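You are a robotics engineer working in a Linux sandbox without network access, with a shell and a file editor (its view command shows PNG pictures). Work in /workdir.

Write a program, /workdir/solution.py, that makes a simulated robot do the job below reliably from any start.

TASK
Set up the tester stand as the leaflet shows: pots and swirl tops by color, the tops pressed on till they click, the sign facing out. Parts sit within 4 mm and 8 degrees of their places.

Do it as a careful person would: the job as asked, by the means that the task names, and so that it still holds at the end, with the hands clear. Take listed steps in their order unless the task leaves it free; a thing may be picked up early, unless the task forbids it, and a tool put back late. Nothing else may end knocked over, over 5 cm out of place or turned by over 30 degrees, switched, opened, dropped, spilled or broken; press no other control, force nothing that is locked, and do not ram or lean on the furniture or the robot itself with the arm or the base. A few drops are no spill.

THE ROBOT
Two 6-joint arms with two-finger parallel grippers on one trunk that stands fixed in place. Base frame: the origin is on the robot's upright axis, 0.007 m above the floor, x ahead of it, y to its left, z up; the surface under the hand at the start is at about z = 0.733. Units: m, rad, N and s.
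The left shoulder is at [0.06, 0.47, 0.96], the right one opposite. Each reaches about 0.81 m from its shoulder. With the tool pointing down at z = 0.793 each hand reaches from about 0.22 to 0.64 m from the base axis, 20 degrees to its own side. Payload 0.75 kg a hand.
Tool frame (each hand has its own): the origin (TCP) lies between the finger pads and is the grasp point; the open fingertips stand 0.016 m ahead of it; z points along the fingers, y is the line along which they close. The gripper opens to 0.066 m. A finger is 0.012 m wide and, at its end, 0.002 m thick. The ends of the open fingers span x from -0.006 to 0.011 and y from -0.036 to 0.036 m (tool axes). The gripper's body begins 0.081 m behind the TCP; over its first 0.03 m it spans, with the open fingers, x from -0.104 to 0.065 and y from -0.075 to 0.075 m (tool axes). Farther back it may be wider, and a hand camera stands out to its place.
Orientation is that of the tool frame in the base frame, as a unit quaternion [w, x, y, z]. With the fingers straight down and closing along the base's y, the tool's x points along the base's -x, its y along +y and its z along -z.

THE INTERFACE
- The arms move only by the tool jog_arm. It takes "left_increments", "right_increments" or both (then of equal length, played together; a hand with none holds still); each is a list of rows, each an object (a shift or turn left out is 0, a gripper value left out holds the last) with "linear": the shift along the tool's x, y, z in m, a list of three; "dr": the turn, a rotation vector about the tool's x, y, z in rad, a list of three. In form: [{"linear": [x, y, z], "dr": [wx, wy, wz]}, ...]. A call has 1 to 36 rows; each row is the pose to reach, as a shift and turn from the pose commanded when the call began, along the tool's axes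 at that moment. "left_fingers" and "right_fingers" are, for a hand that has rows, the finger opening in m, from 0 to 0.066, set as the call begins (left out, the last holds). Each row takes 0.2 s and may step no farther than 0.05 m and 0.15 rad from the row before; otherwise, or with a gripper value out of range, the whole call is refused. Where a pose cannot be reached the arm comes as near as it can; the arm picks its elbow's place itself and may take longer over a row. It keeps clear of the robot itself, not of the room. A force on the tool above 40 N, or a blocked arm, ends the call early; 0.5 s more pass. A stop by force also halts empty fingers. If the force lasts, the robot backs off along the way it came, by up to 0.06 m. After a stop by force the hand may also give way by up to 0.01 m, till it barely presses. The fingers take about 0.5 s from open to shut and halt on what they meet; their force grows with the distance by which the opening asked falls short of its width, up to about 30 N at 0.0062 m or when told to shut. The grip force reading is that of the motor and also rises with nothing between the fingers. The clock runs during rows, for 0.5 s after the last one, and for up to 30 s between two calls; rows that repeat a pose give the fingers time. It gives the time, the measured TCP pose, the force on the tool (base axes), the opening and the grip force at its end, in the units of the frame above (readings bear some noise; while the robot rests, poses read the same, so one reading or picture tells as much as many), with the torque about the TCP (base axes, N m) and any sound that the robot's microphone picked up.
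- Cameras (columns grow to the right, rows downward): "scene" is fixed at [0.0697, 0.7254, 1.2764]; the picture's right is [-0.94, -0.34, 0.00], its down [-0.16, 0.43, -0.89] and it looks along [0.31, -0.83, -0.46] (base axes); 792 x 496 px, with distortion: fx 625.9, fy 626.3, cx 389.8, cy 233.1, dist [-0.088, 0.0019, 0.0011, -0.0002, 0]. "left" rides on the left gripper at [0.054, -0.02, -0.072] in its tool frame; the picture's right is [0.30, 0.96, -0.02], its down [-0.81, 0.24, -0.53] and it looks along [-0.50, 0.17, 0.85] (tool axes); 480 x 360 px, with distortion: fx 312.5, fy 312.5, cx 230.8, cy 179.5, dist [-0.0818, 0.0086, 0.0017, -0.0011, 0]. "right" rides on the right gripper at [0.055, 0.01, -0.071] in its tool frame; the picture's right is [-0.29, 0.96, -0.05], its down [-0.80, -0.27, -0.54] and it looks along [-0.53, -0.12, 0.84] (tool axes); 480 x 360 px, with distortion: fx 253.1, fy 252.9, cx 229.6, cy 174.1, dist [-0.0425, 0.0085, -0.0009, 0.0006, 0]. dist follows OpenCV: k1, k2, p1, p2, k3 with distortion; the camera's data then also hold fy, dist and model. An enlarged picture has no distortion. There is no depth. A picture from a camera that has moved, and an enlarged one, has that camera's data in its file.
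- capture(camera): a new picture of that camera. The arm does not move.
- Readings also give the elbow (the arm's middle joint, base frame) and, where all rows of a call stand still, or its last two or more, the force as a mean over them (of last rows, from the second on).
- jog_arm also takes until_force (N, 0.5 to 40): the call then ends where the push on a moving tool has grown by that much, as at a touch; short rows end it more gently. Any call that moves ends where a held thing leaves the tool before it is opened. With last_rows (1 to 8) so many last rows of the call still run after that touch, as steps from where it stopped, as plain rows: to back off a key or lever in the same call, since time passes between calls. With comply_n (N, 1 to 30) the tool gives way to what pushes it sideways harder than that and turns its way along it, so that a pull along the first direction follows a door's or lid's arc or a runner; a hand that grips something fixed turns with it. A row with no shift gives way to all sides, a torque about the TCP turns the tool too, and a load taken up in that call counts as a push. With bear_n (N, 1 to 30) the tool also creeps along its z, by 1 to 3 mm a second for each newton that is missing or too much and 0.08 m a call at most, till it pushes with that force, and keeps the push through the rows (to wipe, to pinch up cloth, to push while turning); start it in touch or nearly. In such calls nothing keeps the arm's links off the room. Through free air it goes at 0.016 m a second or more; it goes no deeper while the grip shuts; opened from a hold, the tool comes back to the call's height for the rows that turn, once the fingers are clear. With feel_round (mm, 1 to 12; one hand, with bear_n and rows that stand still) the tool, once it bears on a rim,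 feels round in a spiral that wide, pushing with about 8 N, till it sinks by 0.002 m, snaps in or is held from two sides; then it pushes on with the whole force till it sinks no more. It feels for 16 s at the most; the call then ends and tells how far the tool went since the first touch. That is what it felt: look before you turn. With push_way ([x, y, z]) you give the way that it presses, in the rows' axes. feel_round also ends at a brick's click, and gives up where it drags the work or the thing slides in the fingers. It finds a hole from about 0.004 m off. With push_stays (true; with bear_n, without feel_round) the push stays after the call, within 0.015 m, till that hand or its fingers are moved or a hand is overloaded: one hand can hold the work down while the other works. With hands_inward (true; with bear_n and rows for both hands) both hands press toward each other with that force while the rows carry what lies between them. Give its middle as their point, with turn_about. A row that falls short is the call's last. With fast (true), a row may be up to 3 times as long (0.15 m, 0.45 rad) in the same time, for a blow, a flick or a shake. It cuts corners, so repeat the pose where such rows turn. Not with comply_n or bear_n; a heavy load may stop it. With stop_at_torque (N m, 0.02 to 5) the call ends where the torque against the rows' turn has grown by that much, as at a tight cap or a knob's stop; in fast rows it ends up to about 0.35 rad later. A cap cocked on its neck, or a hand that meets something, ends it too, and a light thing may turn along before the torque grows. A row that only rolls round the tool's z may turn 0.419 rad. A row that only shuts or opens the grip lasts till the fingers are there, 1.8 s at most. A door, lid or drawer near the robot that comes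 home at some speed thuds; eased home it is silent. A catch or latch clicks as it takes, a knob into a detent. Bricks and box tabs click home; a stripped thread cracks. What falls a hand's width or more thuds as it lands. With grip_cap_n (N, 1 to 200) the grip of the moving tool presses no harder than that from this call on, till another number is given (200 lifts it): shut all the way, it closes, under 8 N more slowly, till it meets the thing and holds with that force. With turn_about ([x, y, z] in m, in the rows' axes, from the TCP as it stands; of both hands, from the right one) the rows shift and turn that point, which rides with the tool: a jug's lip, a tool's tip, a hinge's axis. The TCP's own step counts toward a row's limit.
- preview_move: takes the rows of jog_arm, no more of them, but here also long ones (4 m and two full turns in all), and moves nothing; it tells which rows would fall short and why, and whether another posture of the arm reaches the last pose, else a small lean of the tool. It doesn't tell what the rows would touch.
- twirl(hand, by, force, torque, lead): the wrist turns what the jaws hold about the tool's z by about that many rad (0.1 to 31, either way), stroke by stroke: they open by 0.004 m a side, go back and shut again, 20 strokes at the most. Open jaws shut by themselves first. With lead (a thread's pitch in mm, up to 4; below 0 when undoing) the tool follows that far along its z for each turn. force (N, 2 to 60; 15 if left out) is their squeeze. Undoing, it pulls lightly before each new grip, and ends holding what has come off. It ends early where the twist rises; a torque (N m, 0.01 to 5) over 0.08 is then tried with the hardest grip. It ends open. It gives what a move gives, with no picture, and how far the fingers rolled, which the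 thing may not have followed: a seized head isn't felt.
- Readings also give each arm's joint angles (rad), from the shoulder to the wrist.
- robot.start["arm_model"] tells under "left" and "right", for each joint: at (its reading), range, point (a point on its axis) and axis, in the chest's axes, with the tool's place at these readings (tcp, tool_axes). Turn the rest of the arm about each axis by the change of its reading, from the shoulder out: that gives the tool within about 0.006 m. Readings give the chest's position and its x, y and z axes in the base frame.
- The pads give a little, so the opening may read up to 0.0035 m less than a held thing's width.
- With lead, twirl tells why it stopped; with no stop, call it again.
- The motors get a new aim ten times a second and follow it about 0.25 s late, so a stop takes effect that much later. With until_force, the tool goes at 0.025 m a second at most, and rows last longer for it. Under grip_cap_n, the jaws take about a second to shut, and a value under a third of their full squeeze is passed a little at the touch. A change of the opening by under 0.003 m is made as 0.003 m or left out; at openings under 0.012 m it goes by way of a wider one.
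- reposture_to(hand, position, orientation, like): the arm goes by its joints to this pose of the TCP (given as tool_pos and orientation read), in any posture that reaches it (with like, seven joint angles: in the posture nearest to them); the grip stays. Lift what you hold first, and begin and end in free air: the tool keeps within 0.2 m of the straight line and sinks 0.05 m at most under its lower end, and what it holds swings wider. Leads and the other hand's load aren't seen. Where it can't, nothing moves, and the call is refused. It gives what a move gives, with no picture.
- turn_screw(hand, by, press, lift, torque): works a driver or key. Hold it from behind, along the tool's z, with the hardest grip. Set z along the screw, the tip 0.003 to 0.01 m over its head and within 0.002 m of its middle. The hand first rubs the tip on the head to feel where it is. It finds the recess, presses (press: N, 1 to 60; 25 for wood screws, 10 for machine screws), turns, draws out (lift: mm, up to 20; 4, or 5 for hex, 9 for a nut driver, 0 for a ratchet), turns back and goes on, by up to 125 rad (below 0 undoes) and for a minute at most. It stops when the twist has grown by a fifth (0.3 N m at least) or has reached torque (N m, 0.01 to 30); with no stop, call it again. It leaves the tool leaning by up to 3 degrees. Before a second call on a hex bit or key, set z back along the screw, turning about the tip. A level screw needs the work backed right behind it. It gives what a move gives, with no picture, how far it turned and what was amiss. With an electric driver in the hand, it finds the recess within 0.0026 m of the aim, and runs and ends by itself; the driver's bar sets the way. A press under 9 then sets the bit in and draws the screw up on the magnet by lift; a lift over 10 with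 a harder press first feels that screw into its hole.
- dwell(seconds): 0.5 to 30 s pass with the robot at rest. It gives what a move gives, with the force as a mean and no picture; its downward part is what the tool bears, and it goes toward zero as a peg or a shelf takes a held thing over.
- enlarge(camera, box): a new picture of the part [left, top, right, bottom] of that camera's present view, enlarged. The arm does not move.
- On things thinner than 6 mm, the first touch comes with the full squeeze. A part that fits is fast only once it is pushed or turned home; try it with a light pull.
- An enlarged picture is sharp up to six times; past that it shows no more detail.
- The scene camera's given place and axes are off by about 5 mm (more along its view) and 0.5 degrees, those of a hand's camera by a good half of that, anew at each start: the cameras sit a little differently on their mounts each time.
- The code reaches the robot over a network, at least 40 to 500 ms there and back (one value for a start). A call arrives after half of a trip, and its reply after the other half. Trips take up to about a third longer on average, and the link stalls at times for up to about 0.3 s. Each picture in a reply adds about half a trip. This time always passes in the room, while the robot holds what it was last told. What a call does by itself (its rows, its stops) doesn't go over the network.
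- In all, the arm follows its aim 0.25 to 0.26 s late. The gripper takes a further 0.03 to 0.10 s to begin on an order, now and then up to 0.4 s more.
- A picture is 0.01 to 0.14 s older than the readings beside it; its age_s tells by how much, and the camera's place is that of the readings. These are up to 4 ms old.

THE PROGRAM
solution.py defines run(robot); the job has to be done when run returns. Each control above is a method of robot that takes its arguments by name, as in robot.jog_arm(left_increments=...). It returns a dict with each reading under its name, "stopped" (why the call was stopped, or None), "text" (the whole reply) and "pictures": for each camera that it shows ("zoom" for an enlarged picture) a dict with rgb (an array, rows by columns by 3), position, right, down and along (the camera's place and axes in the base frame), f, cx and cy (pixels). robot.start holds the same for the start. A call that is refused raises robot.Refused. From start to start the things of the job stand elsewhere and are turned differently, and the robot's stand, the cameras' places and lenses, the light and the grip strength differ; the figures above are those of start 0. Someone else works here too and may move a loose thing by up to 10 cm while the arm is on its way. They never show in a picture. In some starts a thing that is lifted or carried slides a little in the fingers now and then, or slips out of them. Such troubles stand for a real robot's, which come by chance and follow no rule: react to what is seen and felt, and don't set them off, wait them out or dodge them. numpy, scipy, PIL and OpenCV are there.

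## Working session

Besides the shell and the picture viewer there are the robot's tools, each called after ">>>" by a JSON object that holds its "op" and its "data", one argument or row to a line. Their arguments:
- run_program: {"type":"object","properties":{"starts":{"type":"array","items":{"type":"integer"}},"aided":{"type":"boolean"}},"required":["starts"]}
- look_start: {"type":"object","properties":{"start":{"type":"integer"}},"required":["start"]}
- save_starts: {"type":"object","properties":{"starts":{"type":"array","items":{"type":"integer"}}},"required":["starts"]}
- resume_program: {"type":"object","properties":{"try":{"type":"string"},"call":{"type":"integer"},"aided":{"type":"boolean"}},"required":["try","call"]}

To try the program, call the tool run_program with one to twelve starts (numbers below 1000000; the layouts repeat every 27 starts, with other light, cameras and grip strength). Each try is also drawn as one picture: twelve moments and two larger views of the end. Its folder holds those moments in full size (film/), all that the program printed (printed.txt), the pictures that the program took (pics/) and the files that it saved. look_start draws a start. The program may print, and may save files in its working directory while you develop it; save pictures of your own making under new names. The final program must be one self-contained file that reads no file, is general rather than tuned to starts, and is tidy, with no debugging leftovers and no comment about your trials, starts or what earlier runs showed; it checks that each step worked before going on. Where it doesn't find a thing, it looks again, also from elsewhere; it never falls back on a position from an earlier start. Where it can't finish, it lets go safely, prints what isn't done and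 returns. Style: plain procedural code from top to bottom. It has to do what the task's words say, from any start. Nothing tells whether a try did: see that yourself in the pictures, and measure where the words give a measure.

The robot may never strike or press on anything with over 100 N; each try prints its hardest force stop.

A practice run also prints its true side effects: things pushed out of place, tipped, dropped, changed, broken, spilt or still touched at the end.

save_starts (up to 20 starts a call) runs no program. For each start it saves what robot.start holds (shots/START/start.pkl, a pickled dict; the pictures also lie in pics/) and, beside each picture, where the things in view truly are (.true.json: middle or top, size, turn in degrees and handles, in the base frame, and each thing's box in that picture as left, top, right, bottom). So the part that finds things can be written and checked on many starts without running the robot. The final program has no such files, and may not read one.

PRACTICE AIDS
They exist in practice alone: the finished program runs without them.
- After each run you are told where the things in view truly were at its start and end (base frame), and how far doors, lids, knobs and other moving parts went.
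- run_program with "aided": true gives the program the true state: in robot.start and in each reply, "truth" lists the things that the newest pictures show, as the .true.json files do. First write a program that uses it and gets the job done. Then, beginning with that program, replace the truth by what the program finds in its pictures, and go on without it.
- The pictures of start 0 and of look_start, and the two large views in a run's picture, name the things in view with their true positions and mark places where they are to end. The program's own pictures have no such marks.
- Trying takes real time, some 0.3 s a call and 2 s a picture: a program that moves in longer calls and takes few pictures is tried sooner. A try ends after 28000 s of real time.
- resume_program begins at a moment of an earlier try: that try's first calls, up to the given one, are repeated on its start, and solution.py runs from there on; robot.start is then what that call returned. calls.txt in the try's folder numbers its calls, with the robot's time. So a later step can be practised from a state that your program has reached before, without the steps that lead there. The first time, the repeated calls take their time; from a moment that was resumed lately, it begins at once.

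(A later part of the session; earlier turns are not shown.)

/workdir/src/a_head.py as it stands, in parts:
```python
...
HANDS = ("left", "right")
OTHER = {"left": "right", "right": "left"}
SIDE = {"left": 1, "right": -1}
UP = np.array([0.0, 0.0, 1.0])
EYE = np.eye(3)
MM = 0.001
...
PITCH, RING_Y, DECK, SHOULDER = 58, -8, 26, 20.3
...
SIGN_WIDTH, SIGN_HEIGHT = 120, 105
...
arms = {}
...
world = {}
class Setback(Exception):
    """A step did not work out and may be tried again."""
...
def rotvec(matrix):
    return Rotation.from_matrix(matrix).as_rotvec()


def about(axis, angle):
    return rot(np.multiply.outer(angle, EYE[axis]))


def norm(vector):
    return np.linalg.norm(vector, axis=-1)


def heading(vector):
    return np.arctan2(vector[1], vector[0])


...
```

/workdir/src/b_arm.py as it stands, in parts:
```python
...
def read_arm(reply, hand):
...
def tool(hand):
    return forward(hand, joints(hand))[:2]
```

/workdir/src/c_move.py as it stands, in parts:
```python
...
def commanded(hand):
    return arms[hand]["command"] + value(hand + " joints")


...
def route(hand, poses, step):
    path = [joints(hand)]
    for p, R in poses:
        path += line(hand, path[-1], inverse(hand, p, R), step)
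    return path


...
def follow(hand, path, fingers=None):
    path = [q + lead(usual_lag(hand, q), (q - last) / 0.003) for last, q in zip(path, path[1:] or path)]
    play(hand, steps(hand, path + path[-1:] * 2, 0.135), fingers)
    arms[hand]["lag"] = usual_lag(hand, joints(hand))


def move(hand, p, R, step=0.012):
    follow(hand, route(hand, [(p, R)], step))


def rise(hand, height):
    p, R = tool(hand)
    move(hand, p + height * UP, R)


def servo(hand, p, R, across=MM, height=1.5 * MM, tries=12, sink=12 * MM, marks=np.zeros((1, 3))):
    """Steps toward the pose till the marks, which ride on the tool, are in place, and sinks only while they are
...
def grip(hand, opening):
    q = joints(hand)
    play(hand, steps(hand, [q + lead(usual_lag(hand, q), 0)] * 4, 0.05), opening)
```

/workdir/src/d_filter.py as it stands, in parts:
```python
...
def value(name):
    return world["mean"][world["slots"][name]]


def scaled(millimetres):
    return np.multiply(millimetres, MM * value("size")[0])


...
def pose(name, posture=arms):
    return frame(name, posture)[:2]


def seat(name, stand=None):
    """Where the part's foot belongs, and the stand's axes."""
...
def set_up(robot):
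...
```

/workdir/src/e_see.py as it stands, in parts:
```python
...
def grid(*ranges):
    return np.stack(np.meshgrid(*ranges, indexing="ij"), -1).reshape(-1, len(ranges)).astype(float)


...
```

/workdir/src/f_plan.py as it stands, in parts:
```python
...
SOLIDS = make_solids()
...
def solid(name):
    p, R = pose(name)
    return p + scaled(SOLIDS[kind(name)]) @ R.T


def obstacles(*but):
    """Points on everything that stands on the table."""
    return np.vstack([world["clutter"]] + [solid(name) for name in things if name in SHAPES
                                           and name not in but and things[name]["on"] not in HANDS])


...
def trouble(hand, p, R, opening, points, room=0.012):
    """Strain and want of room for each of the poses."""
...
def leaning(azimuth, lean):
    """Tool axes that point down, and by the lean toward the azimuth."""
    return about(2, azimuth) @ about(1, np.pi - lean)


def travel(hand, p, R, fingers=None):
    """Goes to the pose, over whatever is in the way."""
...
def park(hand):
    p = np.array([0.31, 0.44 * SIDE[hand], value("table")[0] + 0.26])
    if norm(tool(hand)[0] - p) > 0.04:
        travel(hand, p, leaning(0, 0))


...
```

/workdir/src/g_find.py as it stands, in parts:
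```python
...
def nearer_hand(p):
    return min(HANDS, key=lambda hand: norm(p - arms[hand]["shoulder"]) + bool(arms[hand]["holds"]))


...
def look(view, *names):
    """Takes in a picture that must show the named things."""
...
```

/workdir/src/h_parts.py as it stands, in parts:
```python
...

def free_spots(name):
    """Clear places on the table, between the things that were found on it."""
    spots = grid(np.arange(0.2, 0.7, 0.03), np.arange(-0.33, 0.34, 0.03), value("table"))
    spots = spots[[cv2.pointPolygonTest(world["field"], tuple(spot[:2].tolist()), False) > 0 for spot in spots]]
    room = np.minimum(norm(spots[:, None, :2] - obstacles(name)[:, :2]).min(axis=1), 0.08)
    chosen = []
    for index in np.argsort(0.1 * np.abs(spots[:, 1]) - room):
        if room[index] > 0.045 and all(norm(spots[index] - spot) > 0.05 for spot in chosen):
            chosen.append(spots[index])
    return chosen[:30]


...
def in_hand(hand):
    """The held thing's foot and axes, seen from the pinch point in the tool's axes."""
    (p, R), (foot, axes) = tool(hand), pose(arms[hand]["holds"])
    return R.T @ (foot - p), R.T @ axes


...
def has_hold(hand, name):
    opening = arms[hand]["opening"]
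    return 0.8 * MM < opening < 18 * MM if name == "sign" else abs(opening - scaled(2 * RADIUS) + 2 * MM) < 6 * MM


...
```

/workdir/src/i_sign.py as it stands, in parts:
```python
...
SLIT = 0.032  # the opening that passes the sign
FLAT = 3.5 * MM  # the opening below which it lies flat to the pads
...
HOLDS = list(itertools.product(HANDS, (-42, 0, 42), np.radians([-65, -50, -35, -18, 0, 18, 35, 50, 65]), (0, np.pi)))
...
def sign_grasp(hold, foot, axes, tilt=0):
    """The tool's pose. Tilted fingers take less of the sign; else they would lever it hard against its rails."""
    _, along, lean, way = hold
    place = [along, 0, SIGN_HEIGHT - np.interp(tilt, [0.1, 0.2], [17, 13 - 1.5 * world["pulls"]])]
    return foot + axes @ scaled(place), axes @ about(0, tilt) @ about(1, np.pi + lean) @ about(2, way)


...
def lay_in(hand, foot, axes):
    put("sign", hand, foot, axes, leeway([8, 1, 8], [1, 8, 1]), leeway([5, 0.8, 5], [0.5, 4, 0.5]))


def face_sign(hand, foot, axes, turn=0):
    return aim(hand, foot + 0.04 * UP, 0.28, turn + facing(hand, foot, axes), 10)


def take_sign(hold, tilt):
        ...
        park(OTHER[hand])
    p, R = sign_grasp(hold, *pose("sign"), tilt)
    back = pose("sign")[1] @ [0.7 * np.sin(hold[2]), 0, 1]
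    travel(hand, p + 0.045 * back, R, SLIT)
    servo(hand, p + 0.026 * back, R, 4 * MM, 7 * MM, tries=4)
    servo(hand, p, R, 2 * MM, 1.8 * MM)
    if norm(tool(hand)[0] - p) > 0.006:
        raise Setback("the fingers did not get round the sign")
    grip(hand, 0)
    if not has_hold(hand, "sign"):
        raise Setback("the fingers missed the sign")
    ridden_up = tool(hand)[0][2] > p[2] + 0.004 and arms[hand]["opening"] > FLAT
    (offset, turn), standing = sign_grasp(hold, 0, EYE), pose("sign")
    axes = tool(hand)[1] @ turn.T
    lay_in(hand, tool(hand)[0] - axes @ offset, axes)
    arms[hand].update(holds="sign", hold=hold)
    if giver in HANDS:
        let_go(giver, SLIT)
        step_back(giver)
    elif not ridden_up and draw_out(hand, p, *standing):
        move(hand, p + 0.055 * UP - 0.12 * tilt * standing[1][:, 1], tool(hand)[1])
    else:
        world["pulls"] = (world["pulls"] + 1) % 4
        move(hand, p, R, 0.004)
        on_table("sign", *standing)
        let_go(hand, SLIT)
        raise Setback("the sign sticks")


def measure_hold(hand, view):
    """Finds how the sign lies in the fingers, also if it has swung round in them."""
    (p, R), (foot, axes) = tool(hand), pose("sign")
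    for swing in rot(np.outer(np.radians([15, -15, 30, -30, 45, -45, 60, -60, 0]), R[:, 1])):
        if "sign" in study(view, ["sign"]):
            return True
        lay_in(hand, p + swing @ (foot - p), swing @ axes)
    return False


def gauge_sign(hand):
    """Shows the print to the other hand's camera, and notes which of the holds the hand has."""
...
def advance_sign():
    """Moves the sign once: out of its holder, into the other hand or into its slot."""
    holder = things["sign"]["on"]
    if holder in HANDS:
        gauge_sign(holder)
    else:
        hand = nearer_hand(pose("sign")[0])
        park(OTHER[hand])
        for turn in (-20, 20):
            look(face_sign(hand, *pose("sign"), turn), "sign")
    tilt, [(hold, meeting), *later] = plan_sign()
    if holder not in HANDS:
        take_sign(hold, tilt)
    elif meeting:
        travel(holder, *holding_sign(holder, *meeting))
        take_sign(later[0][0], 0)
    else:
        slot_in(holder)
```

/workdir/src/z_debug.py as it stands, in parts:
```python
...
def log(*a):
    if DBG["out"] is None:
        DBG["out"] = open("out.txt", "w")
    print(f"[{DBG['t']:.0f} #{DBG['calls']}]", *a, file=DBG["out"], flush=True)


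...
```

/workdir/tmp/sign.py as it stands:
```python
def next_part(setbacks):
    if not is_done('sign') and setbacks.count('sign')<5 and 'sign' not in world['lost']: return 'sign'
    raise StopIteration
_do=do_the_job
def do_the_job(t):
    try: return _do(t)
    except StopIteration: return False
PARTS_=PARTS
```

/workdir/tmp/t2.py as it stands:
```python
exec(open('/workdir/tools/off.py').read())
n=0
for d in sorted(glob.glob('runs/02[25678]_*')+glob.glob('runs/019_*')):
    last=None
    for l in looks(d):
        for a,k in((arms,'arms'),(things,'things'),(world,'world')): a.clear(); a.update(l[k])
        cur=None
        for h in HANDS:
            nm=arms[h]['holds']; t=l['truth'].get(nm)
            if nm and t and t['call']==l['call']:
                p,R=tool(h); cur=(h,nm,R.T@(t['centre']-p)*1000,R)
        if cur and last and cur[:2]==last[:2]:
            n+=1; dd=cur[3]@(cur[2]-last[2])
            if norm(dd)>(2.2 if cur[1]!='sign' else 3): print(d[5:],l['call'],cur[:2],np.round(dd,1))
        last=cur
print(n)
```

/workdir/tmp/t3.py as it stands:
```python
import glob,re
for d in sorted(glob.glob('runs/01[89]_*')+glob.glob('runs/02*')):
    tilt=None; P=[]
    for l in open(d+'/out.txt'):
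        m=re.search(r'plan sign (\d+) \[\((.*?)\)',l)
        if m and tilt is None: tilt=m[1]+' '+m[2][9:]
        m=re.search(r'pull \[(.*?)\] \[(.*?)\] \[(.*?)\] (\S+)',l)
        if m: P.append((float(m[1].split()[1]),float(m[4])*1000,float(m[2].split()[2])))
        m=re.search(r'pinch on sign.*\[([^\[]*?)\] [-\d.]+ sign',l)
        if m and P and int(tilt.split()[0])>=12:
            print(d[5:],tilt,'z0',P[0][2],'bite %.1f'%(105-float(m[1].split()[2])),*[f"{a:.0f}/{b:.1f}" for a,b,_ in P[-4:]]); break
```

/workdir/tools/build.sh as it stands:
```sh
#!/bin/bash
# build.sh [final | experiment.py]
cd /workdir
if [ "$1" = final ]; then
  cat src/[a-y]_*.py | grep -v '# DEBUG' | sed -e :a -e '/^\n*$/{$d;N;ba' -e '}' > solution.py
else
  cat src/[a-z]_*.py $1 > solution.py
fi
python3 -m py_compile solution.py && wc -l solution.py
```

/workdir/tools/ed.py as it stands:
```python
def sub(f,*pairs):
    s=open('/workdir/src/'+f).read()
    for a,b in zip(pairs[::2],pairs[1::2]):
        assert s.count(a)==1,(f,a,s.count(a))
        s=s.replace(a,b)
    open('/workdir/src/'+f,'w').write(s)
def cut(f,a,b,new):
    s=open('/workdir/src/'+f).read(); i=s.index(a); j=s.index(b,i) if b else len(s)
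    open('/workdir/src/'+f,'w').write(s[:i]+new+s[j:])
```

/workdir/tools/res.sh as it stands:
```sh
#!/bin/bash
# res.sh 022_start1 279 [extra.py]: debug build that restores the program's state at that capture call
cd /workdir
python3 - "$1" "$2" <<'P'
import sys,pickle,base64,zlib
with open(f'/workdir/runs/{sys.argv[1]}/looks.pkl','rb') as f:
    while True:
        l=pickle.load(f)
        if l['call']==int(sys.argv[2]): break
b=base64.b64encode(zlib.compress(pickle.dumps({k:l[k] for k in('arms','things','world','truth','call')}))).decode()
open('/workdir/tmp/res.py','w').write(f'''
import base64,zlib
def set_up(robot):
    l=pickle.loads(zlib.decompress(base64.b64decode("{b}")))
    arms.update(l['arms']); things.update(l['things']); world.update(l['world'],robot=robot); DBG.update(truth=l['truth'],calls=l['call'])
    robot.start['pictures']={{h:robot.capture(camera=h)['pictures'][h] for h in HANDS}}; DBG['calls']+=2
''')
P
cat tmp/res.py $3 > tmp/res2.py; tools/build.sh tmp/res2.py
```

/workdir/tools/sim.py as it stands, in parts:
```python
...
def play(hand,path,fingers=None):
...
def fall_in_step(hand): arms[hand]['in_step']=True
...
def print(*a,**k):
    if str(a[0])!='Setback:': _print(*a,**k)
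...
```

```bash
cd /workdir && python3 tmp/t2.py | grep -v -E "027_|019_" | sed -e 's/[][]/ /g' | awk 'NF>5 && ($NF>1.5 || $NF<-1.5)' | head -12; sed -i "s/glob.glob('runs\/02\*')/glob.glob('runs\/02[5689]*')/; s/glob.glob('runs\/01\[89\]_\*')+//" tmp/t3.py; python3 tmp/t3.py; grep -B3 -A1 "left the tool" runs/026_start34/out.txt | cut -c1-120 | head -4;  grep -E "^15[89] " runs/026_start34/moves.txt | cut -c1-60; grep -E "^29[01] " runs/025_start39/moves.txt | cut -c1-60
```

```text
022_start1 41 ('left', 'green pot')   1.9  2.1 -2.4 
022_start1 109 ('right', 'orange pot')  -1.1 -0.5 -1.9 
025_start33 280 ('right', 'green top')  -0.2  0.3 -4.5 
025_start36 90 ('right', 'yellow pot')  -2.3 -2.2 -1.6 
025_start36 207 ('right', 'green top')  -0.4  1.5 -1.9 
025_start38 336 ('left', 'sign')  16.  -5.3  5.7 
025_start39 59 ('left', 'blue pot')   2.  -1.9 -3.3 
025_start39 153 ('right', 'red pot')   1.1 -1.8 -2.6 
025_start40 121 ('left', 'green pot')  -0.3 -1.   2.2 
025_start40 291 ('left', 'green top')   0.5 -0.7  2.4 
026_start28 44 ('left', 'green pot')   1.   2.4 -3.4 
026_start28 181 ('left', 'red pot')   0.4 -0.4 -2.6 
025_start27 20 0, 18, 3 z0 1.0 bite 11.4 10/3.1 10/2.6 12/2.4 25/1.8
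025_start33 14 0, 18, 3 z0 -0.5 bite 12.8 8/4.3 13/4.1 16/3.6 25/2.1
025_start38 12 -42, 18, 3 z0 -0.0 bite 12.1 0/3.3 10/3.2 20/2.1 27/1.9
026_start29 24 42, 18, 3 z0 -1.7 bite 13.9 9/6.0 10/5.7 13/5.4 35/1.9
026_start30 16 42, 18, 0 z0 -1.3 bite 12.9 4/3.9 9/3.9 15/3.6 24/2.1
026_start31 24 0, 18, 0 z0 1.2 bite 12.3 0/1.7 17/1.7 13/1.7 26/1.7
026_start32 16 0, -18, 0 z0 2.3 bite 11.0 14/4.8 16/2.7 18/1.7 32/1.7
026_start34 32 0, -18, 0 z0 -1.8 bite 10.9 14/9.6 14/3.8 18/2.9 23/1.7
026_start39 36 0, -18, 3 z0 1.5 bite 10.0 15/3.5 16/2.4 21/2.4 24/1.9
028_start120 42 0, -18, 3 z0 -2.1 bite 11.3 12/11.0 13/10.0 17/9.0 31/1.8
028_start61 42 0, -18, 3 z0 1.0 bite 0.7 9/9.9 11/9.9 21/8.6 33/1.8
028_start66 42 0, -18, 3 z0 -0.2 bite 10.0 16/6.1 18/4.5 18/4.0 30/1.9
028_start93 42 0, -18, 3 z0 -1.2 bite 7.9 8/13.2 9/13.2 12/12.9 38/2.0
029_start65 16 0, 0, 3 z0 -4.5 bite 16.6 4/4.4 14/4.8 15/3.2 24/2.0
029_start85 24 0, 18, 3 z0 1.8 bite 10.6 9/1.8 12/1.8 13/1.8 22/1.8
[247 #153] look blue top err[1.3, -0.3, -0.5] tilt 0.0/0 True 0.93 chi0; []
[250 #155] servo ok 2 [ 0.   0.5 -0.2] turn [-0.2 -0.2  0.1] F [-0.3 -1.2  0.7]
[253 #158] look blue top err[0.7, 0.6, -0.1] tilt 0.6/0 True 0.91 chi2; []
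[255 #159] EVENT right {'stopped': 'stopped in row 5 (right hand): the held thing left the tool; the commanded pose is n
159 254.9 right [497.2 -10.2 848.9] [-280.   76.  -79.  253.
290 406.4 left [447.6  26.1 848.4] [ -0. -32. -29.  -4.   6.
291 413.3 left [320.4 181.1 765.5] [ 3. -6. -4. -6.  5. -5.]
```

```bash
cd /workdir && cat > tmp/exp.py <<'E'
def run(robot):
    set_up(robot)
    for h in HANDS: read_arm(robot.start,h)
    def rep(tag):
        T=[t for c in ('scene',) for t in robot.capture(camera=c)['truth'] if 'sign' in t['name']]
        p,R=tool('right')
        print(tag,np.round(p,3),arms['right']['opening'],[np.round(R.T@(np.array(t['centre'])+[0,0,-.002]-p)*1000,1) for t in T])
    rep('start')
    fall_in_step('right')
    rep('in step')
    hand='right'
    other, p = OTHER[hand], np.r_[0.36, 0.1 * SIDE[hand], value("table") + 0.25]
    R = about(2, heading(p - arms[other]["shoulder"]) + 0.35 * SIDE[other] - np.pi / 2) @ about(0, -0.5)
    path=route(hand,[(p,R@leaning(np.pi,0))],0.02)
    try:
        for i in range(0,len(path)-1,5):
            follow(hand,path[i:i+6]); rep(i)
    except Setback as e: print(e)
E
tools/res.sh 029_start66 34 tmp/exp.py
```

```text
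1725 solution.py
```

>>> {"op": "resume_program", "data": {
  "try": "029_start66",
  "call": 46,
  "aided": true
}}

```text
start 66: the program ran to its end; ended at 108 s after 12 calls; force stops 0; side effects: none; picture: runs/030_start66/film.png
truly, at the start (base frame, m): tester stand middle [0.447, 0.03, 0.754], turned 35.0 degrees; red tester pot middle [0.575, -0.287, 0.744], turned -172.0 degrees; orange tester pot middle [0.397, 0.205, 0.744], turned 120.0 degrees; yellow tester pot middle [0.497, -0.38, 0.744], turned 44.0 degrees; green tester pot middle [0.648, 0.107, 0.744], turned 16.0 degrees; blue tester pot middle [0.295, -0.2, 0.744], turned -14.0 degrees; tester sign middle [0.73, -0.255, 0.79], turned -75.0 degrees; red swirl top middle [0.501, 0.223, 0.75], turned 108.0 degrees; orange swirl top middle [0.462, -0.327, 0.75], turned 145.0 degrees; yellow swirl top middle [0.239, 0.174, 0.75], turned -140.0 degrees; green swirl top middle [0.313, 0.155, 0.75], turned -23.0 degrees; blue swirl top middle [0.5, -0.233, 0.75], turned -91.0 degrees; shelf divider middle [0.568, -0.508, 0.762], turned -75.0 degrees; glue stick pack middle [0.657, -0.447, 0.774], turned -109.0 degrees
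truly, at the end (base frame, m): tester stand middle [0.447, 0.03, 0.754], turned 35.0 degrees; red tester pot middle [0.575, -0.287, 0.744], turned -172.0 degrees; orange tester pot middle [0.397, 0.205, 0.744], turned 120.0 degrees; yellow tester pot middle [0.497, -0.38, 0.744], turned 44.0 degrees; green tester pot middle [0.648, 0.107, 0.744], turned 16.0 degrees; blue tester pot middle [0.295, -0.2, 0.744], turned -14.0 degrees; tester sign middle [0.303, -0.097, 0.808], turned -130.0 degrees; red swirl top middle [0.501, 0.223, 0.75], turned 108.0 degrees; orange swirl top middle [0.462, -0.327, 0.75], turned 145.0 degrees; yellow swirl top middle [0.239, 0.174, 0.75], turned -140.0 degrees; green swirl top middle [0.313, 0.155, 0.75], turned -23.0 degrees; blue swirl top middle [0.5, -0.233, 0.75], turned -91.0 degrees
start [ 0.666 -0.274  0.881] 0.0019 [array([-0.7, -1.1, 44.5])]
in step [ 0.664 -0.276  0.872] 0.0019 [array([-0.9, -0.6, 45.2])]
0 [ 0.582 -0.229  0.901] 0.0019 [array([-0.4, -0.7, 44.6])]
5 [ 0.502 -0.185  0.931] 0.0019 [array([ 2.8, -1.6, 49.4])]
10 [ 0.423 -0.138  0.959] 0.0019 [array([ 3. , -1.8, 48.9])]
the right arm was stopped: stopped in row 6 (right hand): the held thing left the tool; the commanded pose is now the measured one
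```

```bash
cd /workdir; cat > tmp/e1.py <<'E'
exec(open('/workdir/tools/ed.py').read())
sub('i_sign.py','np.interp(tilt, [0.1, 0.2], [17, 13 - 1.5 * world["pulls"]])','np.interp(tilt, [0.05, 0.1, 0.2], [24, 17, 13 - 1.5 * world["pulls"]])',
'''def face_sign(''','''def close_on_sign(hold, tilt=0):
    hand, turn = hold[0], sign_grasp(hold, 0, EYE)[1]
    grip(hand, 0)
    if not has_hold(hand, "sign"):
        raise Setback("the fingers missed the sign")
    axes = tool(hand)[1] @ turn.T
    lay_in(hand, tool(hand)[0] - sign_grasp(hold, 0, axes, tilt)[0], axes)
    arms[hand].update(holds="sign", hold=hold)


def face_sign(''',
'''    grip(hand, 0)
    if not has_hold(hand, "sign"):
        raise Setback("the fingers missed the sign")
    ridden_up = tool(hand)[0][2] > p[2] + 0.004 and arms[hand]["opening"] > FLAT
    (offset, turn), standing = sign_grasp(hold, 0, EYE), pose("sign")
    axes = tool(hand)[1] @ turn.T
    lay_in(hand, tool(hand)[0] - axes @ offset, axes)
    arms[hand].update(holds="sign", hold=hold)
''','''    standing, points = pose("sign"), solid("sign")
    close_on_sign(hold, tilt)
    ridden_up = tool(hand)[0][2] > p[2] + 0.004 and arms[hand]["opening"] > FLAT
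''',
'''        move(hand, p + 0.055 * UP - 0.12''','''        world["clutter"] = np.vstack([world["clutter"], points[points[:, 2] < value("table") + scaled(DECK)]])  # the holder
        move(hand, p + 0.055 * UP - 0.12''',
'''def measure_hold(''','''def held_well(hand):
    offset, held = in_hand(hand)
    return -offset @ held[:, 2] < scaled(SIGN_HEIGHT - 16)


def take_deeper(hand):
    """Stands the sign on the nearest clear place of the table, and slides the fingers farther down it."""
    hold, (here, axes), others = arms[hand]["hold"], pose("sign"), obstacles()
    stances = [(spot, about(2, heading(axes[:, 0]) + turn)) for spot in table_spots() for turn in np.linspace(-1, 1, 5)]
    rooms = KDTree(others[:, :2]).query([(foot + scaled(SOLIDS["sign"][::10]) @ R.T)[:, :2] for foot, R in stances])[0]
    p, R = map(np.array, zip(*(sign_grasp(hold, *stance) for stance in stances)))
    cost = (trouble(hand, p, R, SLIT, others, 0.02) + 2000 * np.maximum(0.03 - rooms.min(axis=1), 0)
            + 30 * norm(p - tool(hand)[0]) + 2 * norm(rotvec(R @ tool(hand)[1].T)))
    p, R = p[cost.argmin()], R[cost.argmin()]
    log("deeper", cost.min(), p, tool(hand)[0])  # DEBUG
    travel(hand, p + 0.045 * UP, R)
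    move(hand, p, R, 0.006)
    log("deeper", np.round((tool(hand)[0] - p) * 1000, 1), arms[hand]["force"])  # DEBUG
    p[:2] = tool(hand)[0][:2]
    play(hand, np.array([commanded(hand)] * 4), 0.007)
    log("deeper", np.round((tool(hand)[0] - p) * 1000, 1), arms[hand]["force"], arms[hand]["opening"])  # DEBUG
    servo(hand, p, R, 6 * MM, 2.5 * MM, tries=5)
    close_on_sign(hold)
    rise(hand, 0.03)


def measure_hold(''',
'''    if holder in HANDS:
        gauge_sign(holder)
    else:
        hand = nearer_hand(pose("sign")[0])
        park(OTHER[hand])
        for turn in (-20, 20):
            look(face_sign(hand, *pose("sign"), turn), "sign")
''','''    if holder not in HANDS:
        hand = nearer_hand(pose("sign")[0])
        park(OTHER[hand])
        for turn in (-20, 20):
            look(face_sign(hand, *pose("sign"), turn), "sign")
    elif held_well(holder):
        gauge_sign(holder)
''','''    elif meeting:
''','''    elif not held_well(holder):
        take_deeper(holder)
    elif meeting:
''','out of its holder, into the other hand or into its slot','out of its holder, deeper into the fingers, into the other hand or into its slot',
'hold, (here, axes), others = arms[hand]["hold"], pose("sign"), obstacles()','hold, axes, others = arms[hand]["hold"], pose("sign")[1], obstacles()')
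sub('h_parts.py','''def free_spots(name):
    """Clear places on the table, between the things that were found on it."""
    spots = grid(np.arange(0.2, 0.7, 0.03), np.arange(-0.33, 0.34, 0.03), value("table"))
    spots = spots[[cv2.pointPolygonTest(world["field"], tuple(spot[:2].tolist()), False) > 0 for spot in spots]]
''','''def table_spots():
    """Places on the table, between the things that were found on it."""
    spots = grid(np.arange(0.2, 0.7, 0.03), np.arange(-0.33, 0.34, 0.03), value("table"))
    return spots[[cv2.pointPolygonTest(world["field"], tuple(spot[:2].tolist()), False) > 0 for spot in spots]]


def free_spots(name):
    spots = table_spots()
''')
E
python3 tmp/e1.py; cat tmp/sign.py > tmp/exp.py; cat >> tmp/exp.py <<'E'
_hc=hold_costs
def hold_costs(foot,axes,tilt=0):
    c=_hc(foot,axes,tilt)
    if norm(foot-seat('sign')[0])<1e-6: return c+[0 if h[0]=='right' and h[1]==-42 else 100 for h in HOLDS]
    return c
_su=set_up
def set_up(robot):
    _su(robot)
    for h in HANDS: read_arm(robot.start,h)
    fall_in_step('right'); pts=solid('sign'); world['clutter']=np.vstack([world['clutter'],pts[::10]])
    close_on_sign(('right',0,0.0,np.pi),0.56)
E
tools/res.sh 029_start66 34 tmp/exp.py
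```

```text
1764 solution.py
```

>>> {"op": "resume_program", "data": {
  "try": "029_start66",
  "call": 46,
  "aided": true
}}

```text
start 66: the program ran to its end; ended at 274 s after 73 calls; force stops 0; side effects: none; picture: runs/031_start66/film.png
truly, at the start (base frame, m): tester stand middle [0.447, 0.03, 0.754], turned 35.0 degrees; red tester pot middle [0.575, -0.287, 0.744], turned -172.0 degrees; orange tester pot middle [0.397, 0.205, 0.744], turned 120.0 degrees; yellow tester pot middle [0.497, -0.38, 0.744], turned 44.0 degrees; green tester pot middle [0.648, 0.107, 0.744], turned 16.0 degrees; blue tester pot middle [0.295, -0.2, 0.744], turned -14.0 degrees; tester sign middle [0.73, -0.255, 0.79], turned -75.0 degrees; red swirl top middle [0.501, 0.223, 0.75], turned 108.0 degrees; orange swirl top middle [0.462, -0.327, 0.75], turned 145.0 degrees; yellow swirl top middle [0.239, 0.174, 0.75], turned -140.0 degrees; green swirl top middle [0.313, 0.155, 0.75], turned -23.0 degrees; blue swirl top middle [0.5, -0.233, 0.75], turned -91.0 degrees; shelf divider middle [0.568, -0.508, 0.762], turned -75.0 degrees; glue stick pack middle [0.657, -0.447, 0.774], turned -109.0 degrees
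truly, at the end (base frame, m): tester stand middle [0.447, 0.03, 0.754], turned 35.0 degrees; red tester pot middle [0.575, -0.287, 0.744], turned -172.0 degrees; orange tester pot middle [0.397, 0.205, 0.744], turned 120.0 degrees; yellow tester pot middle [0.497, -0.38, 0.744], turned 44.0 degrees; green tester pot middle [0.648, 0.107, 0.744], turned 16.0 degrees; blue tester pot middle [0.295, -0.2, 0.744], turned -14.0 degrees; tester sign middle [0.421, 0.064, 0.81], turned 35.0 degrees; red swirl top middle [0.501, 0.223, 0.75], turned 108.0 degrees; orange swirl top middle [0.462, -0.327, 0.75], turned 145.0 degrees; yellow swirl top middle [0.239, 0.174, 0.75], turned -140.0 degrees; green swirl top middle [0.313, 0.155, 0.75], turned -23.0 degrees; blue swirl top middle [0.5, -0.233, 0.75], turned -91.0 degrees; shelf divider middle [0.568, -0.508, 0.762], turned -75.0 degrees; shelf divider middle [0.572, -0.54, 0.762], turned -74.0 degrees; shelf divider middle [0.597, -0.569, 0.762], turned -66.0 degrees; glue stick pack middle [0.657, -0.447, 0.774], turned -109.0 degrees
Not done: red pot, orange pot, yellow pot, green pot, blue pot, red top, orange top, yellow top, green top, blue top
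```

```bash
cd /workdir && cut -c1-150 runs/031_start66/out.txt | head -40
```

```text
[102 #40] plan sign 0 [('right', 0, 0, 3), ('left', 42, 65, 3), ('right', -42, -18, 0)] take 0.0 rest 19.5
[102 #40] deeper 5.699322272856422 [ 0.62  -0.33   0.812] [ 0.66  -0.276  0.909]
[109 #42] deeper [ 4.1 -0.3 14.3] [ 1.5 -0.3 15.8]
[111 #43] deeper [-3.7 -0.6 -1.2] [ 1.2 -0.6  2.1] 0.0066
[111 #43] servo ok 0 [3.7 0.6 1.2] turn [ 0.3  0.2 -0. ] F [ 1.2 -0.6  2.1]
[126 #50] pinch on sign [True, True] [ 2.499 -0.905 80.221] 0.0 sign err[-1.6, 0.1, -1.3] tilt 28.3/28 yaw0.6
[131 #51] plan sign 0 [('right', 0, 0, 3), ('left', 42, 65, 3), ('right', -42, -18, 0)] take 0.0 rest 19.6
[146 #55] servo ok 2 [-0.4 -0.4 -1.2] turn [-1.  -0.2  0.1] F [-2.4  1.4  0.6]
[151 #59] servo ok 4 [1.1 0.4 0.7] turn [-1.7 -1.1  0.8] F [-0.6 -0.3  2.2]
[179 #70] pinch on sign [True, True] [44.772 -0.814 88.597] 62.093888132107466 sign err[-1.1, 1.4, -1.8] tilt 65.5/65 yaw-0.1
[184 #71] plan sign 0 [('left', 42, 65, 3), ('right', -42, -18, 0)] take 0.0 rest 8.7
[201 #75] servo ok 1 [-0.9 -0.6 -6.5] turn [ 0.3  0.  -0. ] F [0.6 0.5 1.2]
[204 #78] servo ok 3 [ 0.1 -0.1  0.2] turn [ 0.7 -0.4 -0. ] F [0.5 1.  1.6]
[236 #89] pinch on sign [True, True] [-43.015  -0.574  81.21 ] 20.0 sign err[-1.4, -0.2, -0.9] tilt 32.8/33 yaw0.5
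[241 #90] plan sign 0 [('right', -42, -18, 0)] take 0.0 rest 0.6
[252 #93] look stand err[-2.5, 0.1, -0.6] tilt 0.0/0 yaw0.3 True 0.95 chi1; []
[252 #94] look ['stand']
[257 #98] servo ok 4 [ 0.4 -0.4 -0.7] turn [0. 0. 0.] F [ 1.8  2.2 -0.2]
[261 #102] servo ok 4 [0.2 1.3 1.2] turn [ 0.7 -0.3  0. ] F [-2.8 -3.5  2.1]
```

```bash
cd /workdir; cat > tmp/e1.py <<'E'
exec(open('/workdir/tools/ed.py').read())
sub('i_sign.py','move(hand, p, R, 0.006)','move(hand, p + 0.005 * UP, R, 0.006)')
E
python3 tmp/e1.py; tools/build.sh
```

```text
1739 solution.py
```

>>> {"op": "run_program", "data": {
  "starts": [66,54,56,57,60,63,64,67],
  "aided": true
}}

```text
start 66: the program ran to its end; ended at 838 s after 512 calls; force stops 0; side effects: none; picture: runs/032_start66/film.png
truly, at the start (base frame, m): tester stand middle [0.447, 0.03, 0.754], turned 35.0 degrees; red tester pot middle [0.575, -0.287, 0.744], turned -172.0 degrees; orange tester pot middle [0.397, 0.205, 0.744], turned 120.0 degrees; yellow tester pot middle [0.497, -0.38, 0.744], turned 44.0 degrees; green tester pot middle [0.648, 0.107, 0.744], turned 16.0 degrees; blue tester pot middle [0.295, -0.2, 0.744], turned -14.0 degrees; tester sign middle [0.73, -0.255, 0.79], turned -75.0 degrees; red swirl top middle [0.501, 0.223, 0.75], turned 108.0 degrees; orange swirl top middle [0.462, -0.327, 0.75], turned 145.0 degrees; yellow swirl top middle [0.239, 0.174, 0.75], turned -140.0 degrees; green swirl top middle [0.313, 0.155, 0.75], turned -23.0 degrees; blue swirl top middle [0.5, -0.233, 0.75], turned -91.0 degrees; shelf divider middle [0.568, -0.508, 0.762], turned -75.0 degrees; glue stick pack middle [0.657, -0.447, 0.774], turned -109.0 degrees
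truly, at the end (base frame, m): tester stand middle [0.447, 0.03, 0.754], turned 35.0 degrees; red tester pot middle [0.356, -0.044, 0.77], turned -136.0 degrees; yellow tester pot middle [0.451, 0.022, 0.77], turned 35.0 degrees; green tester pot middle [0.499, 0.056, 0.77], turned 49.0 degrees; blue tester pot middle [0.546, 0.089, 0.77], turned 2.0 degrees; tester sign middle [0.422, 0.065, 0.81], turned 35.0 degrees; red swirl top middle [0.356, -0.044, 0.796], turned 122.0 degrees; orange swirl top middle [0.404, -0.011, 0.796], turned -180.0 degrees; yellow swirl top middle [0.451, 0.022, 0.796], turned 67.0 degrees; green swirl top middle [0.499, 0.056, 0.796], turned 45.0 degrees; blue swirl top middle [0.546, 0.089, 0.796], turned 67.0 degrees; shelf divider middle [0.568, -0.508, 0.762], turned -75.0 degrees; shelf divider middle [0.572, -0.54, 0.762], turned -74.0 degrees; shelf divider middle [0.597, -0.569, 0.762], turned -66.0 degrees; glue stick pack middle [0.657, -0.447, 0.774], turned -109.0 degrees
Setback: the right arm was stopped: stopped in row 6 (right hand): the held thing left the tool; the commanded pose is now the measured one
Setback: the blue pot is nowhere to be seen
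Setback: the yellow pot is not where it was
Setback: the right arm was stopped: stopped in row 6 (right hand): the held thing left the tool; the commanded pose is now the measured one
The tester stand is set up.

start 54: the program ran to its end; ended at 693 s after 380 calls; force stops 0; side effects: none; picture: runs/032_start54/film.png
truly, at the start (base frame, m): tester stand middle [0.409, 0.028, 0.754], turned -96.0 degrees; red tester pot middle [0.623, 0.268, 0.745], turned 57.0 degrees; orange tester pot middle [0.504, 0.277, 0.745], turned 157.0 degrees; yellow tester pot middle [0.236, 0.118, 0.745], turned 159.0 degrees; green tester pot middle [0.451, 0.25, 0.745], turned -105.0 degrees; blue tester pot middle [0.535, 0.201, 0.745], turned -68.0 degrees; tester sign middle [0.685, -0.217, 0.788], turned -80.0 degrees; red swirl top middle [0.518, -0.119, 0.75], turned -99.0 degrees; orange swirl top middle [0.602, -0.092, 0.75], turned 158.0 degrees; yellow swirl top middle [0.557, -0.254, 0.75], turned -119.0 degrees; green swirl top middle [0.548, -0.317, 0.75], turned 118.0 degrees; blue swirl top middle [0.445, -0.151, 0.75], turned -28.0 degrees; shelf divider middle [0.464, -0.429, 0.764], turned -85.0 degrees; shelf divider middle [0.497, -0.458, 0.764], turned -77.0 degrees; glue stick pack middle [0.612, -0.425, 0.778], turned -68.0 degrees; shelf divider middle [0.507, -0.513, 0.764], turned -81.0 degrees
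truly, at the end (base frame, m): tester stand middle [0.409, 0.028, 0.754], turned -96.0 degrees; red tester pot middle [0.413, 0.138, 0.769], turned 17.0 degrees; orange tester pot middle [0.407, 0.083, 0.769], turned 134.0 degrees; yellow tester pot middle [0.402, 0.028, 0.769], turned -100.0 degrees; green tester pot middle [0.395, -0.026, 0.769], turned -132.0 degrees; blue tester pot middle [0.39, -0.081, 0.769], turned -97.0 degrees; tester sign middle [0.449, 0.024, 0.807], turned -96.0 degrees; red swirl top middle [0.413, 0.138, 0.794], turned 171.0 degrees; orange swirl top middle [0.407, 0.083, 0.794], turned -164.0 degrees; yellow swirl top middle [0.402, 0.028, 0.794], turned -100.0 degrees; green swirl top middle [0.395, -0.026, 0.794], turned 154.0 degrees; blue swirl top middle [0.39, -0.081, 0.794], turned -59.0 degrees; shelf divider middle [0.464, -0.429, 0.764], turned -85.0 degrees; shelf divider middle [0.497, -0.458, 0.764], turned -77.0 degrees; shelf divider middle [0.507, -0.513, 0.764], turned -81.0 degrees; glue stick pack middle [0.612, -0.425, 0.778], turned -68.0 degrees
The tester stand is set up.

start 56: the program ran to its end; ended at 544 s after 345 calls; force stops 0; side effects: none; picture: runs/032_start56/film.png
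truly, at the start (base frame, m): tester stand middle [0.486, 0.054, 0.77], turned -161.0 degrees; red tester pot middle [0.565, 0.224, 0.761], turned 18.0 degrees; orange tester pot middle [0.644, -0.112, 0.761], turned -151.0 degrees; yellow tester pot middle [0.447, 0.168, 0.761], turned -171.0 degrees; green tester pot middle [0.575, -0.206, 0.761], turned 105.0 degrees; blue tester pot middle [0.352, -0.128, 0.761], turned 74.0 degrees; tester sign middle [0.69, -0.189, 0.807], turned -80.0 degrees; red swirl top middle [0.306, 0.256, 0.766], turned 135.0 degrees; orange swirl top middle [0.415, -0.27, 0.766], turned -89.0 degrees; yellow swirl top middle [0.341, 0.176, 0.766], turned 43.0 degrees; green swirl top middle [0.469, -0.084, 0.766], turned -139.0 degrees; blue swirl top middle [0.384, 0.281, 0.766], turned 28.0 degrees; shelf divider middle [0.51, -0.428, 0.778], turned -80.0 degrees; glue stick pack middle [0.587, -0.387, 0.792], turned -55.0 degrees
truly, at the end (base frame, m): tester stand middle [0.486, 0.054, 0.77], turned -161.0 degrees; red tester pot middle [0.594, 0.1, 0.787], turned -21.0 degrees; orange tester pot middle [0.539, 0.081, 0.787], turned -103.0 degrees; yellow tester pot middle [0.483, 0.061, 0.787], turned -161.0 degrees; green tester pot middle [0.427, 0.042, 0.787], turned 132.0 degrees; blue tester pot middle [0.371, 0.024, 0.787], turned 83.0 degrees; tester sign middle [0.499, 0.015, 0.828], turned -161.0 degrees; red swirl top middle [0.594, 0.1, 0.813], turned -102.0 degrees; orange swirl top middle [0.539, 0.081, 0.813], turned -68.0 degrees; yellow swirl top middle [0.483, 0.061, 0.813], turned 61.0 degrees; green swirl top middle [0.427, 0.042, 0.813], turned -128.0 degrees; blue swirl top middle [0.371, 0.024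, 0.813], turned 35.0 degrees; shelf divider middle [0.51, -0.428, 0.778], turned -80.0 degrees; shelf divider middle [0.525, -0.51, 0.778], turned -80.0 degrees; shelf divider middle [0.55, -0.462, 0.778], turned -79.0 degrees; glue stick pack middle [0.587, -0.387, 0.792], turned -55.0 degrees
The tester stand is set up.

start 57: the program ran to its end; ended at 781 s after 454 calls; force stops 0; side effects: none; picture: runs/032_start57/film.png
truly, at the start (base frame, m): tester stand middle [0.491, -0.059, 0.758], turned 17.0 degrees; red tester pot middle [0.386, -0.334, 0.748], turned -13.0 degrees; orange tester pot middle [0.504, 0.1, 0.748], turned 171.0 degrees; yellow tester pot middle [0.357, -0.219, 0.748], turned -86.0 degrees; green tester pot middle [0.583, -0.302, 0.748], turned -104.0 degrees; blue tester pot middle [0.56, 0.27, 0.748], turned -27.0 degrees; tester sign middle [0.706, -0.296, 0.797], turned -92.0 degrees; red swirl top middle [0.587, 0.159, 0.753], turned 90.0 degrees; orange swirl top middle [0.552, -0.201, 0.753], turned 93.0 degrees; yellow swirl top middle [0.338, 0.133, 0.753], turned -95.0 degrees; green swirl top middle [0.419, 0.211, 0.753], turned 2.0 degrees; blue swirl top middle [0.647, -0.241, 0.753], turned 152.0 degrees; shelf divider middle [0.503, -0.5, 0.764], turned -88.0 degrees; glue stick pack middle [0.609, -0.485, 0.778], turned -85.0 degrees; shelf divider middle [0.506, -0.552, 0.764], turned -88.0 degrees; crayon box middle [0.67, -0.43, 0.782], turned -139.0 degrees
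truly, at the end (base frame, m): tester stand middle [0.491, -0.059, 0.758], turned 17.0 degrees; red tester pot middle [0.375, -0.103, 0.775], turned 16.0 degrees; orange tester pot middle [0.434, -0.085, 0.775], turned 141.0 degrees; yellow tester pot middle [0.493, -0.067, 0.775], turned -111.0 degrees; green tester pot middle [0.552, -0.049, 0.775], turned -82.0 degrees; blue tester pot middle [0.611, -0.032, 0.775], turned -74.0 degrees; tester sign middle [0.479, -0.016, 0.818], turned 17.0 degrees; red swirl top middle [0.375, -0.103, 0.803], turned 75.0 degrees; orange swirl top middle [0.434, -0.085, 0.803], turned 116.0 degrees; yellow swirl top middle [0.493, -0.067, 0.803], turned -114.0 degrees; green swirl top middle [0.552, -0.049, 0.803], turned -25.0 degrees; blue swirl top middle [0.611, -0.032, 0.803], turned 154.0 degrees; shelf divider middle [0.503, -0.5, 0.764], turned -88.0 degrees; shelf divider middle [0.506, -0.552, 0.764], turned -88.0 degrees; shelf divider middle [0.508, -0.594, 0.764], turned -88.0 degrees; glue stick pack middle [0.609, -0.485, 0.778], turned -85.0 degrees
Setback: the sign did not go into its slot
Setback: the sign did not go into its slot
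The tester stand is set up.

start 60: the program ran to its end; ended at 535 s after 356 calls; force stops 0; side effects: none; picture: runs/032_start60/film.png
truly, at the start (base frame, m): tester stand middle [0.429, -0.045, 0.768], turned 156.0 degrees; red tester pot middle [0.429, -0.284, 0.757], turned 11.0 degrees; orange tester pot middle [0.376, -0.348, 0.757], turned 116.0 degrees; yellow tester pot middle [0.369, 0.166, 0.757], turned 129.0 degrees; green tester pot middle [0.279, 0.164, 0.757], turned -112.0 degrees; blue tester pot middle [0.339, -0.261, 0.757], turned 87.0 degrees; tester sign middle [0.685, -0.317, 0.807], turned -86.0 degrees; red swirl top middle [0.395, 0.265, 0.763], turned 8.0 degrees; orange swirl top middle [0.619, -0.267, 0.763], turned 87.0 degrees; yellow swirl top middle [0.483, 0.331, 0.763], turned 137.0 degrees; green swirl top middle [0.489, -0.232, 0.763], turned -163.0 degrees; blue swirl top middle [0.53, 0.183, 0.763], turned 90.0 degrees; glue stick pack middle [0.588, -0.494, 0.786], turned -112.0 degrees; shelf divider middle [0.478, -0.539, 0.771], turned -86.0 degrees
truly, at the end (base frame, m): tester stand middle [0.429, -0.045, 0.768], turned 156.0 degrees; red tester pot middle [0.546, -0.088, 0.786], turned 70.0 degrees; orange tester pot middle [0.489, -0.063, 0.786], turned 164.0 degrees; yellow tester pot middle [0.433, -0.037, 0.786], turned 164.0 degrees; green tester pot middle [0.375, -0.012, 0.786], turned -26.0 degrees; blue tester pot middle [0.318, 0.014, 0.786], turned 82.0 degrees; tester sign middle [0.41, -0.085, 0.829], turned 156.0 degrees; red swirl top middle [0.546, -0.088, 0.813], turned -5.0 degrees; orange swirl top middle [0.489, -0.063, 0.813], turned 95.0 degrees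; yellow swirl top middle [0.433, -0.037, 0.813], turned 56.0 degrees; green swirl top middle [0.375, -0.012, 0.813], turned -166.0 degrees; blue swirl top middle [0.318, 0.014, 0.813], turned 61.0 degrees; shelf divider middle [0.478, -0.539, 0.771], turned -86.0 degrees; shelf divider middle [0.481, -0.576, 0.771], turned -86.0 degrees; shelf divider middle [0.483, -0.613, 0.771], turned -86.0 degrees; glue stick pack middle [0.588, -0.494, 0.786], turned -112.0 degrees
The tester stand is set up.

start 63: the program ran to its end; ended at 904 s after 589 calls; force stops 0; side effects: none; picture: runs/032_start63/film.png
truly, at the start (base frame, m): tester stand middle [0.461, 0.071, 0.771], turned 33.0 degrees; red tester pot middle [0.525, -0.285, 0.761], turned -27.0 degrees; orange tester pot middle [0.505, -0.215, 0.761], turned -14.0 degrees; yellow tester pot middle [0.344, -0.16, 0.761], turned 120.0 degrees; green tester pot middle [0.341, 0.296, 0.761], turned -54.0 degrees; blue tester pot middle [0.575, 0.287, 0.761], turned -172.0 degrees; tester sign middle [0.641, -0.265, 0.809], turned -90.0 degrees; red swirl top middle [0.574, 0.432, 0.767], turned -88.0 degrees; orange swirl top middle [0.41, 0.368, 0.767], turned -81.0 degrees; yellow swirl top middle [0.413, 0.258, 0.767], turned -80.0 degrees; green swirl top middle [0.7, -0.111, 0.767], turned -71.0 degrees; blue swirl top middle [0.412, -0.197, 0.767], turned 109.0 degrees; shelf divider middle [0.405, -0.463, 0.776], turned -92.0 degrees; glue stick pack middle [0.523, -0.425, 0.794], turned -91.0 degrees; shelf divider middle [0.404, -0.501, 0.776], turned -92.0 degrees
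truly, at the end (base frame, m): tester stand middle [0.461, 0.071, 0.771], turned 33.0 degrees; red tester pot middle [0.365, -0.002, 0.788], turned 9.0 degrees; orange tester pot middle [0.415, 0.031, 0.788], turned 10.0 degrees; yellow tester pot middle [0.465, 0.064, 0.788], turned -23.0 degrees; green tester pot middle [0.516, 0.096, 0.788], turned -93.0 degrees; blue tester pot middle [0.565, 0.129, 0.788], turned -166.0 degrees; tester sign middle [0.702, -0.263, 0.75], turned -91.0 degrees; red swirl top middle [0.365, -0.002, 0.815], turned -96.0 degrees; orange swirl top middle [0.415, 0.031, 0.815], turned -41.0 degrees; yellow swirl top middle [0.465, 0.064, 0.815], turned -62.0 degrees; green swirl top middle [0.516, 0.096, 0.815], turned -17.0 degrees; blue swirl top middle [0.565, 0.129, 0.815], turned -154.0 degrees; shelf divider middle [0.405, -0.463, 0.776], turned -92.0 degrees; shelf divider middle [0.404, -0.501, 0.776], turned -92.0 degrees; shelf divider middle [0.351, -0.55, 0.774], turned -85.0 degrees; tape pack middle [0.487, -0.531, 0.786], turned -116.0 degrees
Setback: the sign is not where it was
Setback: the sign is nowhere to be seen
Setback: the sign is nowhere to be seen
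Setback: the sign is nowhere to be seen
Setback: the sign is nowhere to be seen
Setback: the sign is nowhere to be seen
Setback: the sign is nowhere to be seen
Setback: the sign is nowhere to be seen
Setback: the sign is nowhere to be seen
Setback: the sign is nowhere to be seen
Not done: sign

start 64: the program ran to its end; ended at 595 s after 368 calls; force stops 0; side effects: none; picture: runs/032_start64/film.png
truly, at the start (base frame, m): tester stand middle [0.423, -0.075, 0.764], turned -16.0 degrees; red tester pot middle [0.362, -0.38, 0.754], turned 120.0 degrees; orange tester pot middle [0.487, -0.363, 0.754], turned -73.0 degrees; yellow tester pot middle [0.438, 0.224, 0.754], turned -92.0 degrees; green tester pot middle [0.552, 0.066, 0.754], turned -60.0 degrees; blue tester pot middle [0.56, 0.142, 0.754], turned -107.0 degrees; tester sign middle [0.597, -0.451, 0.8], turned -102.0 degrees; red swirl top middle [0.472, -0.421, 0.76], turned -66.0 degrees; orange swirl top middle [0.389, -0.267, 0.76], turned 110.0 degrees; yellow swirl top middle [0.529, 0.24, 0.76], turned -1.0 degrees; green swirl top middle [0.613, 0.201, 0.76], turned 41.0 degrees; blue swirl top middle [0.574, -0.355, 0.76], turned -83.0 degrees
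truly, at the end (base frame, m): tester stand middle [0.423, -0.075, 0.764], turned -16.0 degrees; red tester pot middle [0.31, -0.051, 0.78], turned 131.0 degrees; orange tester pot middle [0.366, -0.066, 0.78], turned -66.0 degrees; yellow tester pot middle [0.421, -0.082, 0.78], turned 138.0 degrees; green tester pot middle [0.476, -0.097, 0.78], turned -74.0 degrees; blue tester pot middle [0.531, -0.113, 0.78], turned -153.0 degrees; tester sign middle [0.375, 0.089, 0.743], turned 129.0 degrees; red swirl top middle [0.31, -0.051, 0.805], turned -74.0 degrees; orange swirl top middle [0.366, -0.066, 0.805], turned 97.0 degrees; yellow swirl top middle [0.421, -0.082, 0.805], turned -1.0 degrees; green swirl top middle [0.476, -0.097, 0.805], turned -16.0 degrees; blue swirl top middle [0.531, -0.113, 0.806], turned -13.0 degrees; shelf divider middle [0.303, -0.604, 0.773], turned -107.0 degrees; glue stick pack middle [0.445, -0.597, 0.786], turned -113.0 degrees; shelf divider middle [0.332, -0.645, 0.773], turned -102.0 degrees; shelf divider middle [0.323, -0.687, 0.773], turned -102.0 degrees
Setback: the left arm was stopped: out of reach
Setback: the right arm was stopped: out of reach
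Setback: the right arm was stopped: out of reach
Setback: the right arm was stopped: out of reach
Setback: the right arm was stopped: out of reach
Setback: the right arm was stopped: out of reach
Setback: the right arm was stopped: out of reach
Setback: the right arm was stopped: out of reach
Setback: the right arm was stopped: out of reach
Setback: the right arm was stopped: out of reach
Not done: sign

start 67: the program ran to its end; ended at 505 s after 345 calls; force stops 0; side effects: none; picture: runs/032_start67/film.png
truly, at the start (base frame, m): tester stand middle [0.458, -0.106, 0.771], turned 174.0 degrees; red tester pot middle [0.571, -0.255, 0.762], turned -134.0 degrees; orange tester pot middle [0.637, 0.121, 0.762], turned -10.0 degrees; yellow tester pot middle [0.547, 0.291, 0.762], turned 65.0 degrees; green tester pot middle [0.469, 0.284, 0.762], turned -36.0 degrees; blue tester pot middle [0.308, 0.066, 0.762], turned 21.0 degrees; tester sign middle [0.627, -0.368, 0.809], turned -95.0 degrees; red swirl top middle [0.47, -0.233, 0.767], turned 56.0 degrees; orange swirl top middle [0.3, -0.287, 0.767], turned 175.0 degrees; yellow swirl top middle [0.534, -0.296, 0.767], turned 92.0 degrees; green swirl top middle [0.517, 0.073, 0.767], turned 1.0 degrees; blue swirl top middle [0.431, -0.368, 0.767], turned 103.0 degrees
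truly, at the end (base frame, m): tester stand middle [0.458, -0.106, 0.771], turned 174.0 degrees; red tester pot middle [0.577, -0.111, 0.788], turned -122.0 degrees; orange tester pot middle [0.517, -0.105, 0.788], turned -37.0 degrees; yellow tester pot middle [0.458, -0.098, 0.788], turned -65.0 degrees; green tester pot middle [0.4, -0.091, 0.788], turned 20.0 degrees; blue tester pot middle [0.34, -0.085, 0.788], turned -19.0 degrees; tester sign middle [0.453, -0.149, 0.829], turned 174.0 degrees; red swirl top middle [0.577, -0.111, 0.815], turned 93.0 degrees; orange swirl top middle [0.517, -0.105, 0.815], turned 87.0 degrees; yellow swirl top middle [0.458, -0.098, 0.815], turned 100.0 degrees; green swirl top middle [0.4, -0.091, 0.815], turned -16.0 degrees; blue swirl top middle [0.34, -0.085, 0.815], turned 111.0 degrees; shelf divider middle [0.392, -0.552, 0.78], turned -95.0 degrees; shelf divider middle [0.388, -0.595, 0.78], turned -95.0 degrees; glue stick pack middle [0.487, -0.52, 0.793], turned -129.0 degrees; shelf divider middle [0.392, -0.628, 0.78], turned -95.0 degrees
Setback: the orange pot is not where it was
The tester stand is set up.
```

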